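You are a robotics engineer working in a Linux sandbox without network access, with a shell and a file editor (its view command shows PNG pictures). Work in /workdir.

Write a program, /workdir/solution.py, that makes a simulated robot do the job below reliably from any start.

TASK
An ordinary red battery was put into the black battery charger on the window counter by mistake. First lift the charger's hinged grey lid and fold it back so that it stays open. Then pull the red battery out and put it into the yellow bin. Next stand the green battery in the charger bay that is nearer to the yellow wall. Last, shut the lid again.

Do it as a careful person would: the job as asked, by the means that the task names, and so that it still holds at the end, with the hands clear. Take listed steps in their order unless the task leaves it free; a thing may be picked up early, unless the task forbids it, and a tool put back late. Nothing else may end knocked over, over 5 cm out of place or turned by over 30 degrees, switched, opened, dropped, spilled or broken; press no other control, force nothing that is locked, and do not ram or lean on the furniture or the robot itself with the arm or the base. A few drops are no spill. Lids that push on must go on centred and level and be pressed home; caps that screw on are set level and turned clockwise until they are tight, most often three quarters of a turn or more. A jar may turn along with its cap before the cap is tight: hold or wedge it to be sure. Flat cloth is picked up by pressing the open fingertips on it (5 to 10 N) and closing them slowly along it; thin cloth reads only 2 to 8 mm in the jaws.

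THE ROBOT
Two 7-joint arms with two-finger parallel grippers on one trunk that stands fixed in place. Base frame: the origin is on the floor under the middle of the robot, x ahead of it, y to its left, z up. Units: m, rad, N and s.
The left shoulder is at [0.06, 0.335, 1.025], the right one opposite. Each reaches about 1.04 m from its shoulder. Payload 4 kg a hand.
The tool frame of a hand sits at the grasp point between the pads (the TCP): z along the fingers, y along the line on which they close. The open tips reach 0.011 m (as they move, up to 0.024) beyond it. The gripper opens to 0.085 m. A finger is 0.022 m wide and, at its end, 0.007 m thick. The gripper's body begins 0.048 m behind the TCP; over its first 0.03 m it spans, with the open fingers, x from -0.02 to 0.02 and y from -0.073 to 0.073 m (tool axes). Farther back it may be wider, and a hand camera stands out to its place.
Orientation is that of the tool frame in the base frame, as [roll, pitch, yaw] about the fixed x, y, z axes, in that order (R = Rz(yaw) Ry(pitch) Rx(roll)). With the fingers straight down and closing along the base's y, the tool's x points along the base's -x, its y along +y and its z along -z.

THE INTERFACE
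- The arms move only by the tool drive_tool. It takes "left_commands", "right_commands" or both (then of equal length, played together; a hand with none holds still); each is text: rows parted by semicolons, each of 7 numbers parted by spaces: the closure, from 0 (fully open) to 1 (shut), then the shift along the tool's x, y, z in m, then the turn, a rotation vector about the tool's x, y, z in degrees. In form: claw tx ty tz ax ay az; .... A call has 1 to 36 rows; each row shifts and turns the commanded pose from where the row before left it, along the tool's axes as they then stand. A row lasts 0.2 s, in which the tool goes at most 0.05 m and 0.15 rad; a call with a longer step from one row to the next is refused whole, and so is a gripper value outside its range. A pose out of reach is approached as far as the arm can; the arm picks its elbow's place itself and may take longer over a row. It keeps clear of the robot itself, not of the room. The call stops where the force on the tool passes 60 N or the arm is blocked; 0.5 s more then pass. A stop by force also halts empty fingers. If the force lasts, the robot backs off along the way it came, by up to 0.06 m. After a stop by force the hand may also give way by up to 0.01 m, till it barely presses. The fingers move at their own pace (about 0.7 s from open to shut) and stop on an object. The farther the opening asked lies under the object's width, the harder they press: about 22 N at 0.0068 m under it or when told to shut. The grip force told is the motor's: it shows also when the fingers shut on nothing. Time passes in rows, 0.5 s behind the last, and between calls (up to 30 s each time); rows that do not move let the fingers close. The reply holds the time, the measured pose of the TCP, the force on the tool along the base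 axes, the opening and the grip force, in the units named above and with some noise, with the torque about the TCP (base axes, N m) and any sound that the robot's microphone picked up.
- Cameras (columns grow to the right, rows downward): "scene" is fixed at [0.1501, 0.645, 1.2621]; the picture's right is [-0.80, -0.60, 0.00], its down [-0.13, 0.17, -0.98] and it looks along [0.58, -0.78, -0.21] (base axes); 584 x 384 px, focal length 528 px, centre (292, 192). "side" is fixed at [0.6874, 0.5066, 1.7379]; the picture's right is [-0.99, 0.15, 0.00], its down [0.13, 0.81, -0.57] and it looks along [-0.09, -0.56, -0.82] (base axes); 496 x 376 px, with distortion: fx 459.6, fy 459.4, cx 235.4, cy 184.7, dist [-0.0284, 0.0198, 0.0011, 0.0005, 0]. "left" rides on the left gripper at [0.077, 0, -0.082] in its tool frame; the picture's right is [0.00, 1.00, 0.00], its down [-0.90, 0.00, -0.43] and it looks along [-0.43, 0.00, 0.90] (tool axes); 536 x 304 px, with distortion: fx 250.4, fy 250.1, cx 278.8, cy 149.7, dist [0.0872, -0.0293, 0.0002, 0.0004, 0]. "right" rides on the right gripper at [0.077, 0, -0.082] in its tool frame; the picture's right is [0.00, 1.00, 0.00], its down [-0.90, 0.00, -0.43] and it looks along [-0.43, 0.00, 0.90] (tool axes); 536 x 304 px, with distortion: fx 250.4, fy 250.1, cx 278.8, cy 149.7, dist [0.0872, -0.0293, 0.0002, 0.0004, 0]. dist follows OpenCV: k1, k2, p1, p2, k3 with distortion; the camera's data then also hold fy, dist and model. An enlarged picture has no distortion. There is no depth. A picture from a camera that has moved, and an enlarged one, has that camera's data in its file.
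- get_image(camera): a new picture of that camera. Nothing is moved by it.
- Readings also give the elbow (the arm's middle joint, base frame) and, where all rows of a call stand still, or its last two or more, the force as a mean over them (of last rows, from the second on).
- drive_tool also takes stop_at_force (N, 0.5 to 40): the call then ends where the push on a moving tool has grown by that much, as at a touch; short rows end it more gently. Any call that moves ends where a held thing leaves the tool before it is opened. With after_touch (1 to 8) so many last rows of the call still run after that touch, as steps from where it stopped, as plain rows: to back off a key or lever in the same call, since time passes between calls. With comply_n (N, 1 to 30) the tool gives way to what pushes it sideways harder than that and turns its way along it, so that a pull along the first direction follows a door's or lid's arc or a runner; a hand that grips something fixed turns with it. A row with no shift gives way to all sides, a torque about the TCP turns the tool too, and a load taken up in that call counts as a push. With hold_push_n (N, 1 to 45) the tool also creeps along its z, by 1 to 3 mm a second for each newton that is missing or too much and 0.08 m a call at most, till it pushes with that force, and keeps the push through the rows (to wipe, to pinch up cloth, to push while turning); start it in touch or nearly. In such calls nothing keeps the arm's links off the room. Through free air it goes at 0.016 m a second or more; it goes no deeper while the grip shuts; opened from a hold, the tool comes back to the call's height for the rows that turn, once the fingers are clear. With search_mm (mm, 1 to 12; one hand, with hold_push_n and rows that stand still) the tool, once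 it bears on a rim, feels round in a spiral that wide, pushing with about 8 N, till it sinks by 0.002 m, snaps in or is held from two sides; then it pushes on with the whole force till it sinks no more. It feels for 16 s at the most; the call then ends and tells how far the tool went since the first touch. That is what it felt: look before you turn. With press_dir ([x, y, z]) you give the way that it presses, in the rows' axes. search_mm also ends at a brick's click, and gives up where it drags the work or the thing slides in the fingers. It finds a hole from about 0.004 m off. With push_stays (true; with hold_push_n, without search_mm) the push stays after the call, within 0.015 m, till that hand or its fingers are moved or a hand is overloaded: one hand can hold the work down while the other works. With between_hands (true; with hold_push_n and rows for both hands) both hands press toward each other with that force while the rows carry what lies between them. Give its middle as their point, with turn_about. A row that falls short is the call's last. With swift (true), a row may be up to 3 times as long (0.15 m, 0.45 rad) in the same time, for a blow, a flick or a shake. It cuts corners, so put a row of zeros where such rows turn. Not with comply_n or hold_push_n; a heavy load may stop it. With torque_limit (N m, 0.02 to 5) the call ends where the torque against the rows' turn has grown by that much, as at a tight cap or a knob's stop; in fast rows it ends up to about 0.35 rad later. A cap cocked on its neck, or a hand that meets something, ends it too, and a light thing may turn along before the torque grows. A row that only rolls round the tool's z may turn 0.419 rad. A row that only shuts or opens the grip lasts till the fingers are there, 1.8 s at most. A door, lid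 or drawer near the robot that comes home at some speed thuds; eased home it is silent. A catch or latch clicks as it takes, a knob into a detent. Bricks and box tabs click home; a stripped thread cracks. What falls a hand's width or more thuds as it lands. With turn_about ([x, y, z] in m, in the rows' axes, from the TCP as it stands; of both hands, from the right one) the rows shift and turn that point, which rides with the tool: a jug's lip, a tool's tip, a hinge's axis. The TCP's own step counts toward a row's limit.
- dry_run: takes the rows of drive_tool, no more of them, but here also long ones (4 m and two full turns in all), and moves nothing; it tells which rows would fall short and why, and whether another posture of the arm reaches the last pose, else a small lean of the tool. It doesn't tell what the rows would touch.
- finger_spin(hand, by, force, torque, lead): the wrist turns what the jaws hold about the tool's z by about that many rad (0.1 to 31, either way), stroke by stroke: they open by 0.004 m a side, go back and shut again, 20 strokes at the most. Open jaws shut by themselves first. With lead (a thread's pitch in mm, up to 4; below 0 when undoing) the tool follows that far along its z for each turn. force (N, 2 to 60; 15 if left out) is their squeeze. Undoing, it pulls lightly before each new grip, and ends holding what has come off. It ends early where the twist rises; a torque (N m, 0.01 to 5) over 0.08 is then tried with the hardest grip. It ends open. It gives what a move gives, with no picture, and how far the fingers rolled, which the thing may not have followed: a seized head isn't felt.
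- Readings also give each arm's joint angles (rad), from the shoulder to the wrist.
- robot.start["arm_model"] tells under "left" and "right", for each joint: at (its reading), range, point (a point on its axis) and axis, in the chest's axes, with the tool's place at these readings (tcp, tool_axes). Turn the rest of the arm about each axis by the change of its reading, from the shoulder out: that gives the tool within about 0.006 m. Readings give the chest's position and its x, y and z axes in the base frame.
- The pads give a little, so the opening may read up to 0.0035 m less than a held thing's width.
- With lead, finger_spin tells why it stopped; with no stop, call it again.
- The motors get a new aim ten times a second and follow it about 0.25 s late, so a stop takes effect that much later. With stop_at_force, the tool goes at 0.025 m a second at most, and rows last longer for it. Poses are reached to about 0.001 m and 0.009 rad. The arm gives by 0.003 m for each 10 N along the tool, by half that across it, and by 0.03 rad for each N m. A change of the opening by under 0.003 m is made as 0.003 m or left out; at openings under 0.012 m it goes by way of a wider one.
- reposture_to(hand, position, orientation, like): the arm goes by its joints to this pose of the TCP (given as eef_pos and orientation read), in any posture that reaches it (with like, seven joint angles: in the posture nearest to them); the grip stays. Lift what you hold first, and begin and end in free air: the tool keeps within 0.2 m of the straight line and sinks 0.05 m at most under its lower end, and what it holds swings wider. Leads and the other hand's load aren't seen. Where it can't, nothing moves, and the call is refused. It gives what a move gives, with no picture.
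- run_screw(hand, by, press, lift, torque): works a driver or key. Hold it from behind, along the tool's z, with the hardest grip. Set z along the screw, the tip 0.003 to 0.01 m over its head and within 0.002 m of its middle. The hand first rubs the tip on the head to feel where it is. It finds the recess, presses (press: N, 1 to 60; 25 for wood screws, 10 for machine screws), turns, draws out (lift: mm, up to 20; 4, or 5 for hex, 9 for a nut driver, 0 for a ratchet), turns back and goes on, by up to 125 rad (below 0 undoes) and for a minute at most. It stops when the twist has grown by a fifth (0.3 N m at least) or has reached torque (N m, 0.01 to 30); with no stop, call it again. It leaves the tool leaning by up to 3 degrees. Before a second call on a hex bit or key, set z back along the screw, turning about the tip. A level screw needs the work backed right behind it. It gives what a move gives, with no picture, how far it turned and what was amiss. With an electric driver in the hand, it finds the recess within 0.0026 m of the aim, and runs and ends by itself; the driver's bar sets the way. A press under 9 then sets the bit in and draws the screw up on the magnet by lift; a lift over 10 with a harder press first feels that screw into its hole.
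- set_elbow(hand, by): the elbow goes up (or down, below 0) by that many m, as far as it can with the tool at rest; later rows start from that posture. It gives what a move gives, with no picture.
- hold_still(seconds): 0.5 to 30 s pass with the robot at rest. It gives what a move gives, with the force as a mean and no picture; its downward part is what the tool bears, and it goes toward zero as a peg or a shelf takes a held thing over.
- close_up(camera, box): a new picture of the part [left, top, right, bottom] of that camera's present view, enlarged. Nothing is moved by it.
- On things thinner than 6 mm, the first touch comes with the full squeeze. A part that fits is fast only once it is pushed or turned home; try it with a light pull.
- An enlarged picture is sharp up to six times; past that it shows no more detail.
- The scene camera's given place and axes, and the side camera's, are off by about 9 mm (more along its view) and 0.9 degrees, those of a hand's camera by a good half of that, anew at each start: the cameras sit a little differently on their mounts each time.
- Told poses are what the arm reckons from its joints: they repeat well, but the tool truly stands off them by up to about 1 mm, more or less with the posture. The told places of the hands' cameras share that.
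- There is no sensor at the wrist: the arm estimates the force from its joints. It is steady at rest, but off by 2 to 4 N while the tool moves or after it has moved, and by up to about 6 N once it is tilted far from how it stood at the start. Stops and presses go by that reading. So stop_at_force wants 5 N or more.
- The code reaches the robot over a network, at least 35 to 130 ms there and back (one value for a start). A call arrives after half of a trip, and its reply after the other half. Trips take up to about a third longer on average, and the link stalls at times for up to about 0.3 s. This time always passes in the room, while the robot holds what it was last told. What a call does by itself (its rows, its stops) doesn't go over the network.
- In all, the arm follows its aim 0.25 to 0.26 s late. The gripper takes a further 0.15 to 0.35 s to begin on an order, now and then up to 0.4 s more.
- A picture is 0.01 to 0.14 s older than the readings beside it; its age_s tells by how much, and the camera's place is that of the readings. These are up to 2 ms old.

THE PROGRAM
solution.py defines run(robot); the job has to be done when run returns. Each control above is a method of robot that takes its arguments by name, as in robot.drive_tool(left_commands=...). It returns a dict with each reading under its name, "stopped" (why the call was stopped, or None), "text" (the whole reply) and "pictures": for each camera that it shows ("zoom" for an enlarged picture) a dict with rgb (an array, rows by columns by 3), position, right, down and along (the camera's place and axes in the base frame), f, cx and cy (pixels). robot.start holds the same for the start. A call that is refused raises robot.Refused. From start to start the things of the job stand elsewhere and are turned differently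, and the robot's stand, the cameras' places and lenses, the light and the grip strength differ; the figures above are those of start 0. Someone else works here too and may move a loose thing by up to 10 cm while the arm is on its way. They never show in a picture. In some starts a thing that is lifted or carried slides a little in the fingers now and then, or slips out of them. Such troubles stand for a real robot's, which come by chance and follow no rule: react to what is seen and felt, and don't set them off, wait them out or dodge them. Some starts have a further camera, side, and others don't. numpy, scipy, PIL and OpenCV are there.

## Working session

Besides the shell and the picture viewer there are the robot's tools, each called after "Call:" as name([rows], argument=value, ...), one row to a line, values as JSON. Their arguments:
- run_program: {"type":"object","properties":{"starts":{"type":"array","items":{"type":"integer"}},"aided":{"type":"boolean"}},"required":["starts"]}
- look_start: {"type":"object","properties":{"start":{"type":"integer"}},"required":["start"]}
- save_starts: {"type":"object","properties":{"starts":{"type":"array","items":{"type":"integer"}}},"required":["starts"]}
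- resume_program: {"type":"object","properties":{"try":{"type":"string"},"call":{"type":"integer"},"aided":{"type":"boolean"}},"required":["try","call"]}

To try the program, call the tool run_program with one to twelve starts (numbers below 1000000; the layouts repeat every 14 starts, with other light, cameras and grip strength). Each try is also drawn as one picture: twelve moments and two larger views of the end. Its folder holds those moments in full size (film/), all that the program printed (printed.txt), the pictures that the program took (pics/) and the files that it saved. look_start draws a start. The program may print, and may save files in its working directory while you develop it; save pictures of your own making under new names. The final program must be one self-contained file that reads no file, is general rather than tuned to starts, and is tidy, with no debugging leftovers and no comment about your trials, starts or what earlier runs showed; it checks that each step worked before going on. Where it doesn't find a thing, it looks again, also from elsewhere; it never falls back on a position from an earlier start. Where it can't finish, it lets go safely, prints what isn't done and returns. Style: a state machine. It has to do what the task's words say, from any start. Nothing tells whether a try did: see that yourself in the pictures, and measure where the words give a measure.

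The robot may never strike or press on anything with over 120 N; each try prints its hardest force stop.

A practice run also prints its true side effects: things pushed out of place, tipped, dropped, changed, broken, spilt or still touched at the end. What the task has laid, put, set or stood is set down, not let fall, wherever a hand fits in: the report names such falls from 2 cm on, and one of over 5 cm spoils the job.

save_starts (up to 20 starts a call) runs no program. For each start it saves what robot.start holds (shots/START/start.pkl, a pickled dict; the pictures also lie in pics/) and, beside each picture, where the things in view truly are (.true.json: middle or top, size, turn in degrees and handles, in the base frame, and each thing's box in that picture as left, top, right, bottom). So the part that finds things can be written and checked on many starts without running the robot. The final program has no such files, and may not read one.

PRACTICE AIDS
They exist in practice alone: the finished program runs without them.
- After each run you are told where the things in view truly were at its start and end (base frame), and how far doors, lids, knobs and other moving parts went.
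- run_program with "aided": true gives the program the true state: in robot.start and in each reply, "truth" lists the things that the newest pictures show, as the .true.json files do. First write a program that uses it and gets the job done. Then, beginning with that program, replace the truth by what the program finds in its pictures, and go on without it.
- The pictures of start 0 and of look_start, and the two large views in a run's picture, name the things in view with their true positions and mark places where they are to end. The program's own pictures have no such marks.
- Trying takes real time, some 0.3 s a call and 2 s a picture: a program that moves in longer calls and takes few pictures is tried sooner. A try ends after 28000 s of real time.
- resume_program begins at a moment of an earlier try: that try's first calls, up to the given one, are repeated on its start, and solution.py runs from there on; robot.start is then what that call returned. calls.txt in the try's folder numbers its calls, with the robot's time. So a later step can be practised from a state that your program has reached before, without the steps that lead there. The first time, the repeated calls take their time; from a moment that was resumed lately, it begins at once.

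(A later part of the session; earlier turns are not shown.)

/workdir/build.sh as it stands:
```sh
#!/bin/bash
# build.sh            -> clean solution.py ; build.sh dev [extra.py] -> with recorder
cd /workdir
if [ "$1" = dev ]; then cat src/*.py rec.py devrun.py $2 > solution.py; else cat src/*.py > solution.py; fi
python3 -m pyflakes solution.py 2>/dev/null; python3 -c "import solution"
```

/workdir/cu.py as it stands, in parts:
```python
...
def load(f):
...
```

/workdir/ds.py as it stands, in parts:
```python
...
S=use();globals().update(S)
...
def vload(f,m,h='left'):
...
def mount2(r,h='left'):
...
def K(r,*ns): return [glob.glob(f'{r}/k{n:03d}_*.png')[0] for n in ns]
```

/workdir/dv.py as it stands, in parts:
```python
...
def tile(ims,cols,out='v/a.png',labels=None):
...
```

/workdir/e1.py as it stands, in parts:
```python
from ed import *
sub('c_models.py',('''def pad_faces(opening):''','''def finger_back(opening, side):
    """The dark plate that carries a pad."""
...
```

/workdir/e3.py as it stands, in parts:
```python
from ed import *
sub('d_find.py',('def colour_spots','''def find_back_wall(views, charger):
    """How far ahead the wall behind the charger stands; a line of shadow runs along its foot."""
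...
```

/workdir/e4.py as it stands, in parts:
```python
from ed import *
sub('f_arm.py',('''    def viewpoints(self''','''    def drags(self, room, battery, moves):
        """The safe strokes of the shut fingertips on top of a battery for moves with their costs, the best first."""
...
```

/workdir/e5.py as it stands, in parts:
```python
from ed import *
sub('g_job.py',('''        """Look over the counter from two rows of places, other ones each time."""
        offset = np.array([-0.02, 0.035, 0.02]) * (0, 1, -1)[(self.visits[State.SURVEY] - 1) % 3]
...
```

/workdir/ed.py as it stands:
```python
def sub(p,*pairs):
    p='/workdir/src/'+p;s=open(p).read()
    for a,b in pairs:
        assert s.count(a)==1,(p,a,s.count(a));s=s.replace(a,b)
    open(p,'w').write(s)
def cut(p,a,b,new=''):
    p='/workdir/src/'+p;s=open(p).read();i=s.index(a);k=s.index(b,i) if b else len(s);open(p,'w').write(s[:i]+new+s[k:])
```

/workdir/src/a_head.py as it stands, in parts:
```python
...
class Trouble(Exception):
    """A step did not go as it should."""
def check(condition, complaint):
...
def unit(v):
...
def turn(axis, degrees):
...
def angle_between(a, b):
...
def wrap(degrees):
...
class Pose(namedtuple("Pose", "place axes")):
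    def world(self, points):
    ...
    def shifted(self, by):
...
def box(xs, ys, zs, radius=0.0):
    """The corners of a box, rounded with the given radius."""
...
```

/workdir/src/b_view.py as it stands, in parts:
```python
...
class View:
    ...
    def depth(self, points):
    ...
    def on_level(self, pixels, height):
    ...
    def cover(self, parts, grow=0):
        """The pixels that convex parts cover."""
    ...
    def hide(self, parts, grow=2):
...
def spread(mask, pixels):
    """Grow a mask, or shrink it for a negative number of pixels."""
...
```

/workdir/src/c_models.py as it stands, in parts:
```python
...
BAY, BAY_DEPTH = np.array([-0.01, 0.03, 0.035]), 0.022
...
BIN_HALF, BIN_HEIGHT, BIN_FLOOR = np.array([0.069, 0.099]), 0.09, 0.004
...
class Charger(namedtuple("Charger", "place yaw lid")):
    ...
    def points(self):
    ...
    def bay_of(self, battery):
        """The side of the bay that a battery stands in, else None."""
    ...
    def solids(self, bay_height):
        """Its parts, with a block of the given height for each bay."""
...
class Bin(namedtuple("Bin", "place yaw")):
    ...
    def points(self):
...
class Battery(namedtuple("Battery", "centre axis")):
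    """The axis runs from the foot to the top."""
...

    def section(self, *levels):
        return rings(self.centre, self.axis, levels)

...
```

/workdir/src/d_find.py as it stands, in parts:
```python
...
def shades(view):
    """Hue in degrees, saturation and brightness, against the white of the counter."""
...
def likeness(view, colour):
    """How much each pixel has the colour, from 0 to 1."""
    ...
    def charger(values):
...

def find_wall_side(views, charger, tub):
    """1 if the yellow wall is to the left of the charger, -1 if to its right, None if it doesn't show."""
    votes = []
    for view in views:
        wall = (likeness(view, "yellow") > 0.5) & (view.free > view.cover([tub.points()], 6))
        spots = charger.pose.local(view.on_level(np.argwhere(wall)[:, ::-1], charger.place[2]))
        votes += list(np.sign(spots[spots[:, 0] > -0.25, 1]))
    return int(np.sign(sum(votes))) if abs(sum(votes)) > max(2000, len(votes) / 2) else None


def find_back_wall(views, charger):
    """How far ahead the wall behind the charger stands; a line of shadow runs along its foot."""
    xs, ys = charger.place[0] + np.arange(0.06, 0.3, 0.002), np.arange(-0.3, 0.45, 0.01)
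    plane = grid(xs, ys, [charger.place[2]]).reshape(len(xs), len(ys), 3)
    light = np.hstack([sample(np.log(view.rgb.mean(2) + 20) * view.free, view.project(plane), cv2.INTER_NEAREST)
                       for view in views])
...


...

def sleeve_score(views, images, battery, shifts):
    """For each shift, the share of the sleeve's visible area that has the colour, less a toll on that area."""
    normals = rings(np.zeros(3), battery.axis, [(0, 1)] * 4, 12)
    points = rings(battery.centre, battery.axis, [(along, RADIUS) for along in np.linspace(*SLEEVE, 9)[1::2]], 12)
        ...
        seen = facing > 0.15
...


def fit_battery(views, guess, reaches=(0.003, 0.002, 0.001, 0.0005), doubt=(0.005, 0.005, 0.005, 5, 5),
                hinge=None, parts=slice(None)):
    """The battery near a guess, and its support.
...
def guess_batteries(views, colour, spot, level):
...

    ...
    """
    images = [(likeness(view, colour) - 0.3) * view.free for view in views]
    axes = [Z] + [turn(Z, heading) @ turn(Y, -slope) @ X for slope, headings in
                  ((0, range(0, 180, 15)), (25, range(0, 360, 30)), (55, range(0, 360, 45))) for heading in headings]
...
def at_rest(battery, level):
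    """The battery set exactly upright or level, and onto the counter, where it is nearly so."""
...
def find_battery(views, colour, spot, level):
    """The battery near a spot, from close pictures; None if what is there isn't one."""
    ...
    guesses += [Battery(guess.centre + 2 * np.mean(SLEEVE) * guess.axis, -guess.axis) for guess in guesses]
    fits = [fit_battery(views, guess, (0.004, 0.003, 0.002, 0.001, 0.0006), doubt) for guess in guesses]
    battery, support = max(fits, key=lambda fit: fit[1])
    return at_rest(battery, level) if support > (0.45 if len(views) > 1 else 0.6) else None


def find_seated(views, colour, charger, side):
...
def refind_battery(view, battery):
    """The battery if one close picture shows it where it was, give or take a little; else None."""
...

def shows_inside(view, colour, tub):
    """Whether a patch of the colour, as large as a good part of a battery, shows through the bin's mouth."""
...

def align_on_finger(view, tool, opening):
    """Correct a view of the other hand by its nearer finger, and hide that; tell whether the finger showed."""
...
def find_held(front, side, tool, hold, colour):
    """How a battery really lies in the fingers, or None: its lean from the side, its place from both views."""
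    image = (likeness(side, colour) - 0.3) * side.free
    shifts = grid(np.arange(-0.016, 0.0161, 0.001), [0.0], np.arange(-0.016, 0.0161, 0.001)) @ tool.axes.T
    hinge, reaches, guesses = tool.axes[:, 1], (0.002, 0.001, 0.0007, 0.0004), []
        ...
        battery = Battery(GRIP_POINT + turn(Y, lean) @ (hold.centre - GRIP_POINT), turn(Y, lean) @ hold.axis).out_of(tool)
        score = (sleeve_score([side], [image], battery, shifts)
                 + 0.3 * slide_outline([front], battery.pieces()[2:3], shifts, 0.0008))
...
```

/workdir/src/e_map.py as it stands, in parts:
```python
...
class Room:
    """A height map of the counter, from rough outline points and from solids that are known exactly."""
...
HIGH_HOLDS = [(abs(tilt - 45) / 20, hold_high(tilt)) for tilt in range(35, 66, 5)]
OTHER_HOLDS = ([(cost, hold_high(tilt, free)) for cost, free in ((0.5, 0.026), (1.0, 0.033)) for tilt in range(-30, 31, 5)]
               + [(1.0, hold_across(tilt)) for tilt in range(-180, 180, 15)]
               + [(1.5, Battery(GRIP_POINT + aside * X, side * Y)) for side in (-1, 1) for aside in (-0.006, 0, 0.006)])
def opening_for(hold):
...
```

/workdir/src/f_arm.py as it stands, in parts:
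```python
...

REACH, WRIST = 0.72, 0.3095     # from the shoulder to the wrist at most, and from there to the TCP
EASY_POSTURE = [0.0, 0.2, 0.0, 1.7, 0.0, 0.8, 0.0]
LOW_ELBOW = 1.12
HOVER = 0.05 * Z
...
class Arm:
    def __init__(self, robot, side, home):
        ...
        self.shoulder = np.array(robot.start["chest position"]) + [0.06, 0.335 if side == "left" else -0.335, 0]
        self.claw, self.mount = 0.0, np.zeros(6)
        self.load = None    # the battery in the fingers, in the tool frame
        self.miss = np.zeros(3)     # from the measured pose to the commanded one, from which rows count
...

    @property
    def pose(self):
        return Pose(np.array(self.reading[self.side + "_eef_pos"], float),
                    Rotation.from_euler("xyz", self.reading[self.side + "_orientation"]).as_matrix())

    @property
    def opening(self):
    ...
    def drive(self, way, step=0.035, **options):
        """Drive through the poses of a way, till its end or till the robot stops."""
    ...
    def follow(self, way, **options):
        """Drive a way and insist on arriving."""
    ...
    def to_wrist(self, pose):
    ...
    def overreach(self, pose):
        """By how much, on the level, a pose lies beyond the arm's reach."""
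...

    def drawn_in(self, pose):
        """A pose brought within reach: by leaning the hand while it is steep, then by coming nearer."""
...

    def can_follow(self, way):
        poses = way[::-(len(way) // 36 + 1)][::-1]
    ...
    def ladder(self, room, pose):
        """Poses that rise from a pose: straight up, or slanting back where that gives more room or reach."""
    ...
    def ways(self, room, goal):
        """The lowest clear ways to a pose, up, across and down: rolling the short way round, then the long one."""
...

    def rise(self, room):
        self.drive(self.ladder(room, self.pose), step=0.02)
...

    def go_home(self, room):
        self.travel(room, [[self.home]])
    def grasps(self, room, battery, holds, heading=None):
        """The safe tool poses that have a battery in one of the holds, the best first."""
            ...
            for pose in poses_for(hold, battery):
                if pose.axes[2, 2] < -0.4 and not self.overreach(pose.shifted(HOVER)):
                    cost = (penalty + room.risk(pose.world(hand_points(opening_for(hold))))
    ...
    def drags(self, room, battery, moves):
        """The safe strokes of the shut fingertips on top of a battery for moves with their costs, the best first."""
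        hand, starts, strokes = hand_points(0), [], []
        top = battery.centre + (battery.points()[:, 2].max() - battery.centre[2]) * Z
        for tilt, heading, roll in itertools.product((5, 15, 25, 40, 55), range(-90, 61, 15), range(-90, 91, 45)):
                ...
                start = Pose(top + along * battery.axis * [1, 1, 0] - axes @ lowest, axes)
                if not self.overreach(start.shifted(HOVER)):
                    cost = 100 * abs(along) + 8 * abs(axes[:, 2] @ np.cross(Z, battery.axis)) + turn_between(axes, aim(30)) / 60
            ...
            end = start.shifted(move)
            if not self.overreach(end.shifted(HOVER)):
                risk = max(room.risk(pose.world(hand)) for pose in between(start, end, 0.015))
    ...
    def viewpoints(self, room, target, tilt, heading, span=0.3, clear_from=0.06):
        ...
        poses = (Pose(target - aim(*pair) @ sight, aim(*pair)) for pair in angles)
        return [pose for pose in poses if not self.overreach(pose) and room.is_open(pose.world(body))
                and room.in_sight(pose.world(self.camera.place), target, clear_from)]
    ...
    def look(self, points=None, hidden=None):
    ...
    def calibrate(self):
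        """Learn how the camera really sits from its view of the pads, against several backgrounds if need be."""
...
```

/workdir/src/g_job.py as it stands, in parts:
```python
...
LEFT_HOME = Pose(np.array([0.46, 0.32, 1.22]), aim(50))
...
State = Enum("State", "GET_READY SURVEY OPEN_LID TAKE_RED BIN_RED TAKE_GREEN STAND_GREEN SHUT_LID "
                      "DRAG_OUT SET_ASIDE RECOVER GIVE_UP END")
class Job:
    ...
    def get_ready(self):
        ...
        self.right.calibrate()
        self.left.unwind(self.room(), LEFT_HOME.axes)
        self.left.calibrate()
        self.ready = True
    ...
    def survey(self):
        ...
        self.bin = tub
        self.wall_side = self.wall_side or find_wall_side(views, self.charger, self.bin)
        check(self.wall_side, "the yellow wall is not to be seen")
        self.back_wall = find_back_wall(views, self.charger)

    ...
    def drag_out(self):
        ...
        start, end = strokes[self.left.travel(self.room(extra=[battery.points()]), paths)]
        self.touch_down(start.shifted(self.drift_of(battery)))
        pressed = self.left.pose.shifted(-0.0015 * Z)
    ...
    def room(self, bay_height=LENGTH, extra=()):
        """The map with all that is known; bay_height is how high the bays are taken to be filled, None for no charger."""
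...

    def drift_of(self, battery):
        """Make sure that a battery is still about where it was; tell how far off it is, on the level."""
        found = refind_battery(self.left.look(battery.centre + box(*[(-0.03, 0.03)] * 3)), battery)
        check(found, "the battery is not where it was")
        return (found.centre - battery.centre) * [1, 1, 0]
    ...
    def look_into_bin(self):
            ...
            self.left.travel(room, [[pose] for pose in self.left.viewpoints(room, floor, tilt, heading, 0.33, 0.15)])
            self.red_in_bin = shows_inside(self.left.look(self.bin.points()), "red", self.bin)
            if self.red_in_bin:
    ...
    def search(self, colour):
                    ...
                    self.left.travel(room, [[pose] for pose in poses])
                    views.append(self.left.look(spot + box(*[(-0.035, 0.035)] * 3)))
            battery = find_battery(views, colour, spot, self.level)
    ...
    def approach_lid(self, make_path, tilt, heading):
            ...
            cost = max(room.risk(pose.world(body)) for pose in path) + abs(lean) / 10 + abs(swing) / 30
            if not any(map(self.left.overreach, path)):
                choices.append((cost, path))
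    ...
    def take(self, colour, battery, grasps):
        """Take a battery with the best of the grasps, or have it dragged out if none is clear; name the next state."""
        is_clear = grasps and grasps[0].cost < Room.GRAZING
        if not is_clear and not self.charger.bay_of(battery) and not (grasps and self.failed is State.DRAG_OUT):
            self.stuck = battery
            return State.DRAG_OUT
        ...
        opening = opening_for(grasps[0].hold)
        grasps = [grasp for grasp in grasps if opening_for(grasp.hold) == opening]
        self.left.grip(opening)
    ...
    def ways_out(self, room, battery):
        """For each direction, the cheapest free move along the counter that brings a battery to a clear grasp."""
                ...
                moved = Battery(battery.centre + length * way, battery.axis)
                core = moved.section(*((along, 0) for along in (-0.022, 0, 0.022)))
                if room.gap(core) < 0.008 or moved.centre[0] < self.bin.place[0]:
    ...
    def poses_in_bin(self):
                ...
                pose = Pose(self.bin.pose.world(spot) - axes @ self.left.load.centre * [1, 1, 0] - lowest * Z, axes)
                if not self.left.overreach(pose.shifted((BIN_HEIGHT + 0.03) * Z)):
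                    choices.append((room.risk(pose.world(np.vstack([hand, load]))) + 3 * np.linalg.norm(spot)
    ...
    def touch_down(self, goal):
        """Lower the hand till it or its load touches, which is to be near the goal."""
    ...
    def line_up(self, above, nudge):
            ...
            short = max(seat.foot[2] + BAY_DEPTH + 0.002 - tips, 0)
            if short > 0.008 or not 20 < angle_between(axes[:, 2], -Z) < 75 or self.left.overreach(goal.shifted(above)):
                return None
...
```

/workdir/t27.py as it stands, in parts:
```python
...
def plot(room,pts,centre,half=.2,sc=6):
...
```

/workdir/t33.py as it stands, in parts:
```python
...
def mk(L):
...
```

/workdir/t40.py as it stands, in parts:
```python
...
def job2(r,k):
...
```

View /workdir/v/a.png

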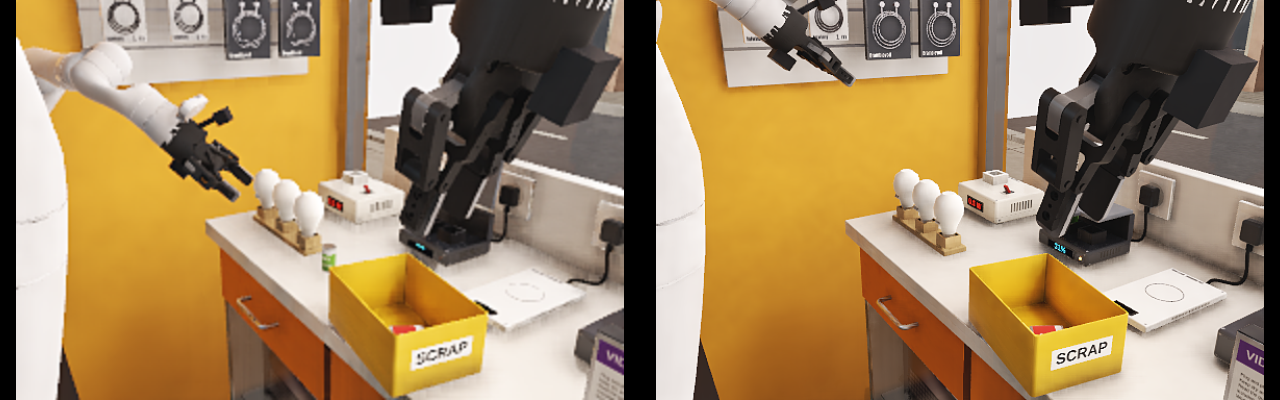

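```bash
cd /workdir && cp -r src src_bak_015 && python3 - <<'E'
from ed import *
# ---- finding
sub('d_find.py',
('''    fits = [fit_battery(views, guess, (0.004, 0.003, 0.002, 0.001, 0.0006), doubt) for guess in guesses]
    battery, support = max(fits, key=lambda fit: fit[1])
    return at_rest(battery, level) if support > (0.45 if len(views) > 1 else 0.6) else None
''','''    fits = [fit_battery(views, guess, (0.004, 0.003, 0.002, 0.001, 0.0006), doubt) for guess in guesses]
    fits = [(at_rest(battery, level), support) for battery, support in fits if support > (0.45 if len(views) > 1 else 0.6)]
    images = sleeve_images(views, colour)
    return max(fits, key=lambda fit: fit[1] + sleeve_score(views, images, fit[0], np.zeros((1, 3)))[0], default=[None])[0]
'''),
('''def sleeve_score(views, images, battery, shifts):
    """For each shift, the share of the sleeve's visible area that has the colour, less a toll on that area."""
''','''def sleeve_images(views, colour):
    return [(likeness(view, colour) - 0.3) * view.free for view in views]


def sleeve_score(views, images, battery, shifts):
    """For each shift, the share of the sleeve's visible area that has the colour, less a toll on that area."""
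'''),
('''    images = [(likeness(view, colour) - 0.3) * view.free for view in views]
    axes =''','''    images = sleeve_images(views, colour)
    axes ='''),
('''    image = (likeness(side, colour) - 0.3) * side.free
''','''    images = sleeve_images([side], colour)
'''),
('sleeve_score([side], [image], battery','sleeve_score([side], images, battery'))
cut('d_find.py','def shows_inside','def align_on_finger','''def shows_red_inside(view, tub):
    """Whether a patch that is clearly redder than the bin, a good part of a battery in size, shows through its mouth."""
    mouth = view.cover([tub.pose.world(box(*((BIN_HALF - 0.004)[:, None] * [-1, 1]), (BIN_HEIGHT, BIN_HEIGHT)))]) * view.free
    if not mouth.any():
        return False
    hue, saturation, _ = shades(view)
    redder = wrap(np.median(hue[mouth > 0]) - hue)
    patch = spread(np.uint8((21 < redder) & (redder < 70) & (saturation > 0.5)) * mouth, -1)
    return patch.sum() * (view.depth(tub.place) / view.f) ** 2 > 3.5e-5


''')
cut('d_find.py','def find_wall_side','def find_back_wall','''def find_side_wall(views, charger, tub):
    """Where along y the counter ends and the yellow wall begins to show; None if it doesn't show clearly on one side."""
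    walls = [(likeness(view, "yellow") > 0.5) & (view.free > view.cover([tub.points()], 6)) for view in views]
    spots = np.vstack([view.on_level(np.argwhere(wall)[:, ::-1], charger.place[2]) for view, wall in zip(views, walls)])
    offsets = (spots - charger.place)[spots[:, 0] > charger.place[0] - 0.25, 1]
    votes = np.sign(offsets).sum()
    if abs(votes) < max(2000, len(offsets) / 2):
        return None
    return charger.place[1] + np.sign(votes) * np.percentile(np.abs(offsets[offsets * votes > 0]), 4)


''')
# ---- arm
sub('f_arm.py',
('''REACH, WRIST = 0.72, 0.3095     # from the shoulder to the wrist at most, and from there to the TCP
''','''UPPER_ARM, FOREARM, WRIST = 0.4208, 0.3143, 0.3095
REACH, MOST_BEND = 0.72, 112    # from the shoulder to the wrist, and at the wrist
'''),
('''        self.claw, self.mount = 0.0, np.zeros(6)
''','''        self.leftmost = 0.385   # a wrist farther to the left may take the elbow to the wall and what hangs there
        self.claw, self.mount = 0.0, np.zeros(6)
'''))
cut('f_arm.py','    def drawn_in','    def can_follow','''    def overstep(self, pose):
        """By how much a pose has the wrist too far to the left."""
        return max((self.shoulder + self.to_wrist(pose))[1] - self.leftmost, 0)

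    def overbends(self, pose):
        """Whether a pose bends the wrist too far, with the elbow up."""
        line = self.to_wrist(pose)
        span = np.linalg.norm(line)
        slope = np.arcsin(line[2] / span) - np.arccos(min((span ** 2 + FOREARM ** 2 - UPPER_ARM ** 2) / (2 * span * FOREARM), 1))
        return angle_between(np.cos(slope) * unit(line * [1, 1, 0]) + np.sin(slope) * Z, pose.axes[:, 2]) > MOST_BEND

    def reaches(self, pose):
        return not (self.overreach(pose) or self.overstep(pose) or self.overbends(pose))

    def drawn_in(self, pose):
        """A pose brought within reach: by leaning the hand while it is steep, then by coming nearer."""
        outward = unit(self.to_wrist(pose) * [1, 1, 0])
        while (self.overreach(pose) or self.overbends(pose)) and pose.axes[:, 2] @ outward < 0.5:
            pose = Pose(pose.place, turn(np.cross(outward, Z), 1) @ pose.axes)
        pose = pose.shifted(-self.overstep(pose) * Y)
        return pose.shifted(-self.overreach(pose) * unit(self.to_wrist(pose) * [1, 1, 0]))

''')
cut('f_arm.py','    def rise','    def go_home','''    def way_to(self, room, path):
        """A clear way to the start of a path, such that the arm can follow both; None if there is none."""
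        return next((way for way in self.ways(room, path[0]) if self.can_follow(way + path[1:])), None)

    def unwind(self, room):
        """Go to the home pose and into an easy posture there."""
        place, axes = self.home
        self.drive(self.way_to(room, [self.home]) or self.way_to(room, [self.drawn_in(Pose(place, self.pose.axes))])
                   or self.ladder(room, self.pose))
        check(self.pose.place[2] > place[2] - 0.06, f"the {self.side} hand cannot rise")
        self.reading = self.robot.reposture_to(hand=self.side, position=place.tolist(), like=EASY_POSTURE,
                                               orientation=Rotation.from_matrix(axes).as_euler("xyz").tolist())

    def travel(self, room, paths):
        """Go to the start of the first of these paths that the arm can follow to its end; tell which it is."""
        check(paths, f"there is no safe place for the {self.side} hand")
        if self.reading[self.side + "_elbow"][2] < LOW_ELBOW:
            self.reading = self.robot.set_elbow(hand=self.side, by=0.15)
        for count, unwound in ((3, False), (10, True)):
            if unwound:
                self.unwind(room)
            for index, path in enumerate(paths[:count]):
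                way = self.way_to(room, path)
                if way:
                    self.follow(way)
                    return index
        raise Trouble(f"there is no safe way for the {self.side} hand")

''')
sub('f_arm.py',
('pose.axes[2, 2] < -0.4 and not self.overreach(pose.shifted(HOVER))','pose.axes[2, 2] < -0.4 and self.reaches(pose.shifted(HOVER))'),
('if not self.overreach(start.shifted(HOVER)):','if self.reaches(start.shifted(HOVER)):'),
('if not self.overreach(end.shifted(HOVER)):','if self.reaches(end.shifted(HOVER)):'),
('if not self.overreach(pose) and room.is_open','if self.reaches(pose) and room.is_open'))
# ---- job
sub('g_job.py',
('''        self.left.unwind(self.room(), LEFT_HOME.axes)
        self.left.calibrate()''','''        self.left.unwind(self.room())
        self.left.calibrate()'''),
('''        self.left.unwind(self.room(), LEFT_HOME.axes)
        return State.SURVEY if''','''        self.left.unwind(self.room())
        return State.SURVEY if'''),
('''        self.wall_side = self.wall_side or find_wall_side(views, self.charger, self.bin)
        check(self.wall_side, "the yellow wall is not to be seen")
''','''        if not self.wall_side:
            edge = find_side_wall(views, self.charger, self.bin)
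            check(edge is not None, "the yellow wall is not to be seen")
            self.wall_side = 1 if edge > charger.place[1] else -1
            self.left.leftmost = max(self.left.leftmost, edge - 0.08)
'''),
('self.touch_down(start.shifted(self.drift_of(battery)))','self.touch_down(start)'),
('''    def drift_of(self, battery):
        """Make sure that a battery is still about where it was; tell how far off it is, on the level."""
        found = refind_battery(self.left.look(battery.centre + box(*[(-0.03, 0.03)] * 3)), battery)
''','''    def look_at(self, place, top):
        """A close picture of a place, without the parts of the bin and the charger that rise above top and may hide it."""
        view = self.left.look(place + box(*[(-0.033, 0.033)] * 3))
        view.hide([np.maximum(solid, (-np.inf, -np.inf, top)) for solid in self.bin.walls() + self.charger.solids(0)
                   if solid[:, 2].max() > top])
        return view

    def drift_of(self, battery):
        """Make sure that a battery is still about where it was; tell how far off it is, on the level."""
        found = refind_battery(self.look_at(battery.centre, battery.top), battery)
'''),
('shows_inside(self.left.look(self.bin.points()), "red", self.bin)','shows_red_inside(self.left.look(self.bin.points()), self.bin)'),
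('views.append(self.left.look(spot + box(*[(-0.035, 0.035)] * 3)))','views.append(self.look_at(spot, spot[2] + 0.03))'),
('if not any(map(self.left.overreach, path)):','if all(map(self.left.reaches, path)):'),
('if not self.left.overreach(pose.shifted((BIN_HEIGHT + 0.03) * Z)):','if self.left.reaches(pose.shifted((BIN_HEIGHT + 0.03) * Z)):'),
('or self.left.overreach(goal.shifted(above)):','or not self.left.reaches(goal.shifted(above)):'),
('''        is_clear = grasps and grasps[0].cost < Room.GRAZING
        if not is_clear and not self.charger.bay_of(battery) and not (grasps and self.failed is State.DRAG_OUT):
''','''        clear = [grasp for grasp in grasps if grasp.cost < Room.GRAZING]
        if not clear and not self.charger.bay_of(battery) and not (grasps and self.failed is State.DRAG_OUT):
'''),
('grasps = [grasp for grasp in grasps if opening_for(grasp.hold) == opening]','grasps = [grasp for grasp in clear or grasps if opening_for(grasp.hold) == opening]'))
sub('c_models.py',('''    def section(self, *levels):''','''    @property
    def top(self):
        """The height of its highest point."""
        return self.points()[:, 2].max()

    def section(self, *levels):'''))
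sub('f_arm.py',('top = battery.centre + (battery.points()[:, 2].max() - battery.centre[2]) * Z','top = np.array([*battery.centre[:2], battery.top])'))
E
./build.sh dev; cat t33.py t34.py t39.py t15.py
```

```text
# sample where dropped batteries come to rest; store the cases
from ds import *
from t15 import Fake
maps=pickle.load(open('maps.pkl','rb'));rng=np.random.default_rng(1);cases=[]
def mk(L):
    c,b,cl,g=maps[L];j=Job(Fake);j.charger=Charger(*c)._replace(lid=100.);j.bin=Bin(*b);j.clutter=cl;j.wall_side=1;j.left.reading=dict(Fake.start);return j,g
if __name__=='__main__':
  for L in maps:
    j,g=mk(L);room=j.room(BAY_DEPTH);bay=j.charger.bay(1)
    # the open lid is high above the counter: only what stands on the counter stops a battery
    low=Room(.88,j.clutter,j.bin.walls()+[p.points for p in j.charger.pieces()[:2]])
    def free(b): return not (low.heights[(*low.cells(b.section(*[(a,RADIUS) for a in np.linspace(-.024,.024,9)])),0)]>0).any() and not j.bin.holds(b.centre) and b.centre[0]>.51 and b.centre[1]<.55
    n=0
    while n<24:
        a,e=(bay,j.bin.place) if n%2 else (g,bay)
        p=a+(e-a)*rng.random()+rng.normal(size=3)*.03;p[2]=.893
        h=rng.uniform(0,360);b=Battery(p,turn(Z,h)@X)
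        if not free(b): continue
        way=turn(Z,h+90)@X;hit=False
        for s in np.arange(0,rng.uniform(0,.22),.002):
            nb=Battery(b.centre+.002*way,b.axis)
            if free(nb): b=nb;continue
            hit=True
            # swing round the end that touches
            for sg in(-1,1):
                ax=turn(Z,3*sg)@b.axis;piv=b.centre+b.axis*.025*(1 if np.cross(b.axis,way)[2]*sg<0 else -1)
                nb=Battery(piv+turn(Z,3*sg)@(b.centre-piv),ax)
                if free(nb): b=nb;break
            else: break
            way=np.sign(way@np.cross(Z,b.axis))*np.cross(Z,b.axis)
        if b.centre[0]<.52: continue
        if hit: 
            nb=Battery(b.centre-way*rng.uniform(0,.02)*(rng.random()<.5),b.axis)
            b=nb if free(nb) else b
        cases.append((L,tuple(b),hit));n+=1
  pickle.dump(cases,open('cases.pkl','wb'));print(len(cases),np.mean([c[2] for c in cases]))
from t33 import *
import sys
cases=pickle.load(open('cases.pkl','rb'));res=[];t=time.time();rooms={}
for i,(L,b,hit) in enumerate(cases):
    if L not in rooms: j,g=mk(L);rooms[L]=j,j.room(BAY_DEPTH)
    j,room=rooms[L];b=Battery(*b);g=j.left.grasps(room,b,HIGH_HOLDS+OTHER_HOLDS)
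    res.append(g[0].cost if g else np.inf)
res=np.array(res);print('none',np.isinf(res).mean(),'grazing',((res>25)&np.isfinite(res)).mean(),'tight',((res>10)&(res<=25)).mean(),'time',(time.time()-t)/len(cases))
pickle.dump(res,open('res.pkl','wb'))
from t33 import *
import sys
from t15 import th
cases=pickle.load(open('cases.pkl','rb'));res=pickle.load(open('res.pkl','rb'));rooms={};k=int(sys.argv[1]);n=0
for i,(L,b,hit) in enumerate(cases):
    if res[i]<25: continue
    n+=1
    if n%2!=k: continue
    if L not in rooms: j,g=mk(L);rooms[L]=j,j.room(BAY_DEPTH)
    j,room=rooms[L];b=Battery(*b);t=time.time();m=j.ways_out(room,b);s=j.left.drags(room,b,m)
    if not s: print(i,L,b.centre[:2].round(2),round(heading_of(b.axis)),'NONE',len(m));continue
    a,e=s[0];r=max(room.risk(q.world(hand_points(0))) for q in [a]+between(a,e,.015));mv=e.place-a.place
    print(f'{i}:r{r:.0f},{np.linalg.norm(mv)*100:.0f}cm,{min(angle_between(mv,b.axis),angle_between(mv,-b.axis)):.0f}d,l{abs(a.axes[:,2]@np.cross(Z,b.axis)):.1f}',end=' ',flush=True)
print(time.time()-t)
from ds import *
class Fake:
    start=pickle.load(open('shots/0/start.pkl','rb'));Refused=Exception
G='rechargeable battery'
def job(r,tag='survey'):
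    T=truth(r,tag);j=Job(Fake);j.views=views(r,tag,mount(r))
    j.charger=Charger(np.array(T['battery charger']['centre'])-[0,0,.044],0,T['battery charger lid']['now']);j.bin=Bin(np.array([*T['parts bin']['centre'][:2],.88]),T['parts bin']['yaw']+90);j.wall_side=1
    for v in j.views: v.hide([j.charger.points(),j.bin.points()])
    j.left.reading=dict(Fake.start);j.T=T;j.charger=j.charger._replace(lid=100.);return j
def th(R): return round(angle_between(R[:,2],-Z)),round(heading_of(R[:,2])),round(float(R[2,0]),1)
def show(room,g): return [(round(float(x.cost),2),th(x.pose.axes),round(float(room.gap(x.pose.world(hand_points(opening_for(x.hold))))),3),opening_for(x.hold)) for x in g[:2]]
if __name__=='__main__':
  for r in NEW:
   for tag,ins,n,c in(('survey','standing',G,'green'),('lostred','lyingred','battery','red'),('lostgreen','lyinggreen',G,'green')):
    if not files(r,ins): continue
    j=job(r,tag);T=truth(r,ins)
    b=Battery(np.array(j.T[G]['centre']),Z) if tag=='survey' else find_battery(views(r,ins,mount(r))[1::2],c,np.array(T[n]['centre']),.88)
    if b is None: print(r[-2:],tag,'not found',T[n]['centre']);continue
    room=j.room_round(b);t=time.time();g=j.left.grasps(room,b,HIGH_HOLDS);o=j.left.grasps(room,b,OTHER_HOLDS)
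    print(r[-2:],tag,b.centre.round(3),b.axis.round(1),'H',len(g),show(room,g)[:1],'O',len(o),show(room,o)[:1],round(time.time()-t,1))
```

```bash
cd /workdir && sed -i 's/j.wall_side=1;j.left.reading=dict(Fake.start);return j,g/j.wall_side=1;j.left.leftmost=j.charger.place[1]+.335;j.left.reading=dict(Fake.start);return j,g/' t33.py && (python3 t26.py 2>&1 | cut -c1-200 | head -30) ; cat > t49.py <<'E'
from t40 import *
r='runs/015_start43';m=mount2(r);vs=[vload(f,m) for f in K(r,162,163,164)];T=vs[0].d['all'][G]
b=find_battery(vs,'green',np.array(T['centre'])-[0,0,.004],.88);print(T['tilt'],b and ((b.centre-T['centre'])*1000,b.axis))
for r in sorted(glob.glob('runs/012_*')+glob.glob('runs/015_*')):
    j=job2(r,1);print(round(find_side_wall(j.views,j.charger,j.bin)-j.charger.place[1],3),end=' ')
E
python3 t49.py
```

```text
(array([0.7852, 0.5429, 0.    ]), array([0., 0., 1.])) 0.6
(array([0.8065, 0.7981, 0.    ]), array([0., 0., 1.])) 0.3
(array([-0.8652, -1.2749,  0.    ]), array([0., 0., 1.])) 0.4
24 survey 1 0 [ -4.  -2. -10.] 0.6 0 (array([1.6, 0.9, 0. ]), array([0., 0., 1.])) (array([0.7, 1.2, 0. ]), array([0., 0., 1.])) None
24 lostred 8 0 [-1.  4.  2.] 0.5 90 (array([ 0.6, -0. ,  0. ]), array([ 0.99, -0.12, -0.  ])) (array([-0.6,  2.9,  0. ]), array([ 1.  , -0.01,  0.  ])) None
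24 lostgreen 1 0 [ -5.   3. -10.] 0.3 0 (array([-0.3,  0.2,  0. ]), array([0., 0., 1.])) (array([-0.9,  1.4,  0. ]), array([0., 0., 1.])) (array([-1.6,  0.2,  0. ]), array([0., 0., 1.]))
21 survey 1 0 [ -4.  -7. -10.] 0.5 0 (array([0.2, 0.4, 0. ]), array([0., 0., 1.])) (array([0.7, 0. , 0. ]), array([0., 0., 1.])) (array([0.7, 0.8, 0. ]), array([0., 0., 1.]))
21 lostred 8 0 [10. 10.  2.] 0.5 90 (array([1. , 0.1, 0. ]), array([-0.66, -0.75,  0.  ])) (array([0.6, 0.2, 0. ]), array([-0.69, -0.72,  0.  ])) (array([ 1.2, -0.1,  0. ]), array([-0.68, -0.73,  0.  
21 lostgreen 1 0 [ 2. -1.  2.] 0.3 90 (array([1.7, 0.5, 0. ]), array([0.38, 0.93, 0.  ])) (array([-1. ,  1.3,  0. ]), array([ 0.5 ,  0.87, -0.  ])) None
25 survey 1 0 [ -4.   0. -10.] 0.5 0 (array([0.8, 0.2, 0. ]), array([0., 0., 1.])) (array([ 0.2, -0.2,  0. ]), array([0., 0., 1.])) (array([ 0.8, -0.6,  0. ]), array([0., 0., 1.]))
25 lostred 6 1 [-3.  1. -9.] 0.4 0 (array([-0.3,  0.6, -0.7]), array([-0., -0., -1.])) None None
25 lostgreen 1 0 [ -3.  -1. -10.] 0.3 0 (array([ 0.4, -0.3,  0. ]), array([0., 0., 1.])) (array([ 0.2, -0.9,  0. ]), array([0., 0., 1.])) (array([ 0.8, -1. ,  0. ]), array([0., 0., 1.]))
28 survey 1 0 [ -7.  -5. -10.] 0.5 0 (array([-0.1, -1.6,  0. ]), array([0., 0., 1.])) (array([ 1.2, -2.7,  0. ]), array([0., 0., 1.])) (array([ 1.2, -1.7,  0. ]), array([0., 0., 1.]))
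28 lostred 7 0 [15. -7.  2.] 0.5 90 (array([-0.2, -1.2,  0. ]), array([-0.99,  0.15, -0.  ])) (array([ 0.7, -3.8,  0. ]), array([-0.97,  0.25,  0.  ])) (array([ 1.3, -2.4,  0. ]), array([-0.97,  0.24,
28 lostgreen 1 0 [ 12. -11.   2.] 0.3 90 (array([ 0.5, -1.8,  0. ]), array([-0.8 ,  0.61, -0.  ])) (array([ 1.7, -1.2,  0. ]), array([-0.86,  0.51, -0.  ])) None
29 survey 1 0 [ -4.  -8. -10.] 0.4 0 (array([0.1, 0.3, 0. ]), array([0., 0., 1.])) (array([-0.5,  0. ,  0. ]), array([0., 0., 1.])) (array([1.4, 0.3, 0. ]), array([0., 0., 1.]))
29 lostred 8 1 [22. -6.  2.] 0.5 90 (array([-0.5, -0.3,  0. ]), array([-0.97,  0.24,  0.  ])) (array([-1.5, -0.2,  0. ]), array([-0.97,  0.26,  0.  ])) (array([-0.1, -0.2,  0. ]), array([-0.97,  0.26,
29 lostgreen 1 0 [15.  3.  2.] 0.3 90 (array([-0.4, -0.1,  0. ]), array([-0.97, -0.25, -0.  ])) (array([-0.9,  0.2,  0. ]), array([-0.97, -0.26,  0.  ])) (array([ 0.5, -0.1,  0. ]), array([-0.97, -0.2
32 survey 1 0 [ -7.   0. -10.] 0.4 0 (array([-0.3, -0.1,  0. ]), array([0., 0., 1.])) (array([-0.1, -0.8,  0. ]), array([0., 0., 1.])) (array([ 0.8, -0.4,  0. ]), array([0., 0., 1.]))
32 lostred 7 0 [11. -8.  2.] 0.4 90 (array([-0.3,  0.3,  0. ]), array([-0.78,  0.63, -0.  ])) (array([-1.6, -0.9,  0. ]), array([-0.71,  0.7 ,  0.  ])) (array([-0.4, -0.5,  0. ]), array([-0.73,  0.69,
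32 lostgreen 1 0 [-5.  2.  2.] 0.3 90 (array([ 0.2, -0.4,  0. ]), array([ 1.  ,  0.01, -0.  ])) (array([-0.6,  0.3,  0. ]), array([ 1.  ,  0.01, -0.  ])) (array([-0.1, -0.5,  0. ]), array([1., 0., 0.]
33 survey 3 0 [ -3.  -9. -10.] 0.6 0 (array([0.4, 0. , 0. ]), array([0., 0., 1.])) (array([ 0.8, -0.3,  0. ]), array([0., 0., 1.])) (array([0.8, 0.1, 0. ]), array([0., 0., 1.]))
33 lostred 6 0 [20. -3.  2.] 0.5 90 (array([ 0.8, -0.8,  0. ]), array([-0.96,  0.28, -0.  ])) (array([ 0.9, -0.4,  0. ]), array([-0.97,  0.25,  0.  ])) None
33 lostgreen 3 0 [  2. -10.   2.] 0.4 90 (array([0.4, 0.4, 0. ]), array([0.2 , 0.98, 0.  ])) (array([ 1. , -0.3,  0. ]), array([ 0.23,  0.97, -0.  ])) (array([0.9, 0.4, 0. ]), array([0.21, 0.98, 0.  ]
0 (array([0.7572, 0.736 , 0.    ]), array([0., 0., 1.]))
0.417 0.423 0.411 0.416 0.418 0.416 0.417 0.42 0.418 0.413 0.418 0.412 
```

```bash
cd /workdir && cp res.pkl res_old.pkl; python3 t34.py; python3 - <<'E'
import pickle,numpy as np
a=pickle.load(open('res_old.pkl','rb'));print('old none',np.isinf(a).mean(),'grazing',((a>25)&np.isfinite(a)).mean())
E
(python3 t39.py 0 > o0.txt & python3 t39.py 1 > o1.txt; wait); grep -o "[0-9]* [0-9]* \[[^]]*\] [-0-9]* NONE [0-9]*" o0.txt o1.txt; cat o0.txt o1.txt | tr ' ' '\n' | grep -E ':r[0-9]{2,},' | head -20
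```

```text
none 0.16666666666666666 grazing 0.13636363636363635 tight 0.022727272727272728 time 0.07141188509536511
old none 0.16666666666666666 grazing 0.125
o0.txt:35 0 [ 0.93 -0.01] -91 NONE 0
o0.txt:202 12 [ 0.83 -0.02] -35 NONE 0
o1.txt:196 12 [ 0.83 -0.05] -127 NONE 0
o1.txt:221 1 [0.88 0.07] -91 NONE 0
76:r33,9cm,45d,l0.2
94:r34,8cm,45d,l0.1
37:r13,3cm,90d,l0.2
217:r10,6cm,45d,l0.3
```

```bash
cd /workdir && cat > t50.py <<'E'
from t33 import *
from t27 import plot
cases=pickle.load(open('cases.pkl','rb'));ims=[]
for i in(35,202,196,221):
    L,b,hit=cases[i];j,g=mk(L);room=j.room(BAY_DEPTH);b=Battery(*b);out=[]
    for bend,lm in((112,j.left.leftmost),(150,j.left.leftmost),(112,9)):
        S['MOST_BEND']=bend;j.left.leftmost=lm;m=j.ways_out(room,b);out.append((len(m),len(j.left.drags(room,b,m)),[round(x.cost) for x in j.left.grasps(room,b,HIGH_HOLDS+OTHER_HOLDS)[:1]]))
    print(i,out);ims.append(plot(room,[(b.points(),(0,160,0))],b.centre,.16,5))
tile(ims,4)
E
python3 t50.py
```

```text
35 [(0, 0, []), (0, 0, []), (0, 0, [])]
202 [(0, 0, []), (0, 0, []), (0, 0, [])]
196 [(0, 0, []), (0, 0, []), (0, 0, [])]
221 [(0, 0, []), (0, 0, []), (0, 0, [])]
```

View /workdir/v/a.png

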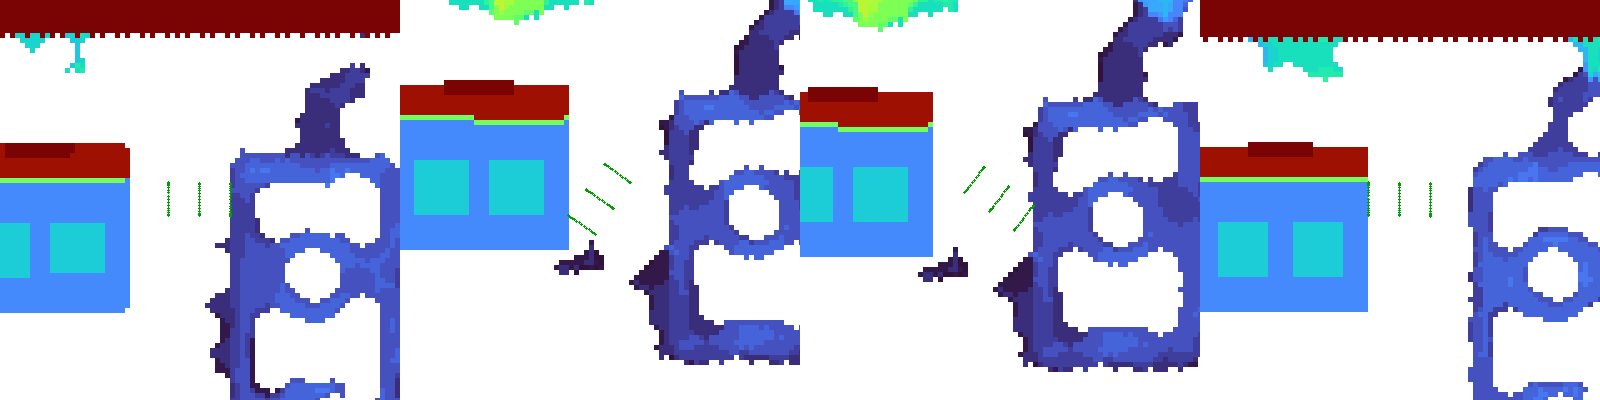

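```bash
cd /workdir && python3 - <<'E'
from ed import *
sub('g_job.py',('for along in (-0.022, 0, 0.022)','for along in (-0.015, 0, 0.015)'))
E
(python3 t39.py 0 > o0.txt & python3 t39.py 1 > o1.txt; wait); grep -o "[0-9]* [0-9]* \[[^]]*\] [-0-9]* NONE [0-9]*" o0.txt o1.txt; cat o0.txt o1.txt | tr ' ' '\n' | grep -E ':r[0-9]{2,},' | head -20; diff <(grep -n "core" src_bak_014/g_job.py) <(grep -n core src/g_job.py)
```

```text
o0.txt:202 12 [ 0.83 -0.02] -35 NONE 0
76:r33,9cm,45d,l0.2
94:r34,8cm,45d,l0.1
37:r13,3cm,90d,l0.2
217:r10,6cm,45d,l0.3
0a1,2
> 373:                core = moved.section(*((along, 0) for along in (-0.015, 0, 0.015)))
> 374:                if room.gap(core) < 0.008 or moved.centre[0] < self.bin.place[0]:
```

```bash
cd /workdir && ./build.sh dev
```

```text
(no output)
```

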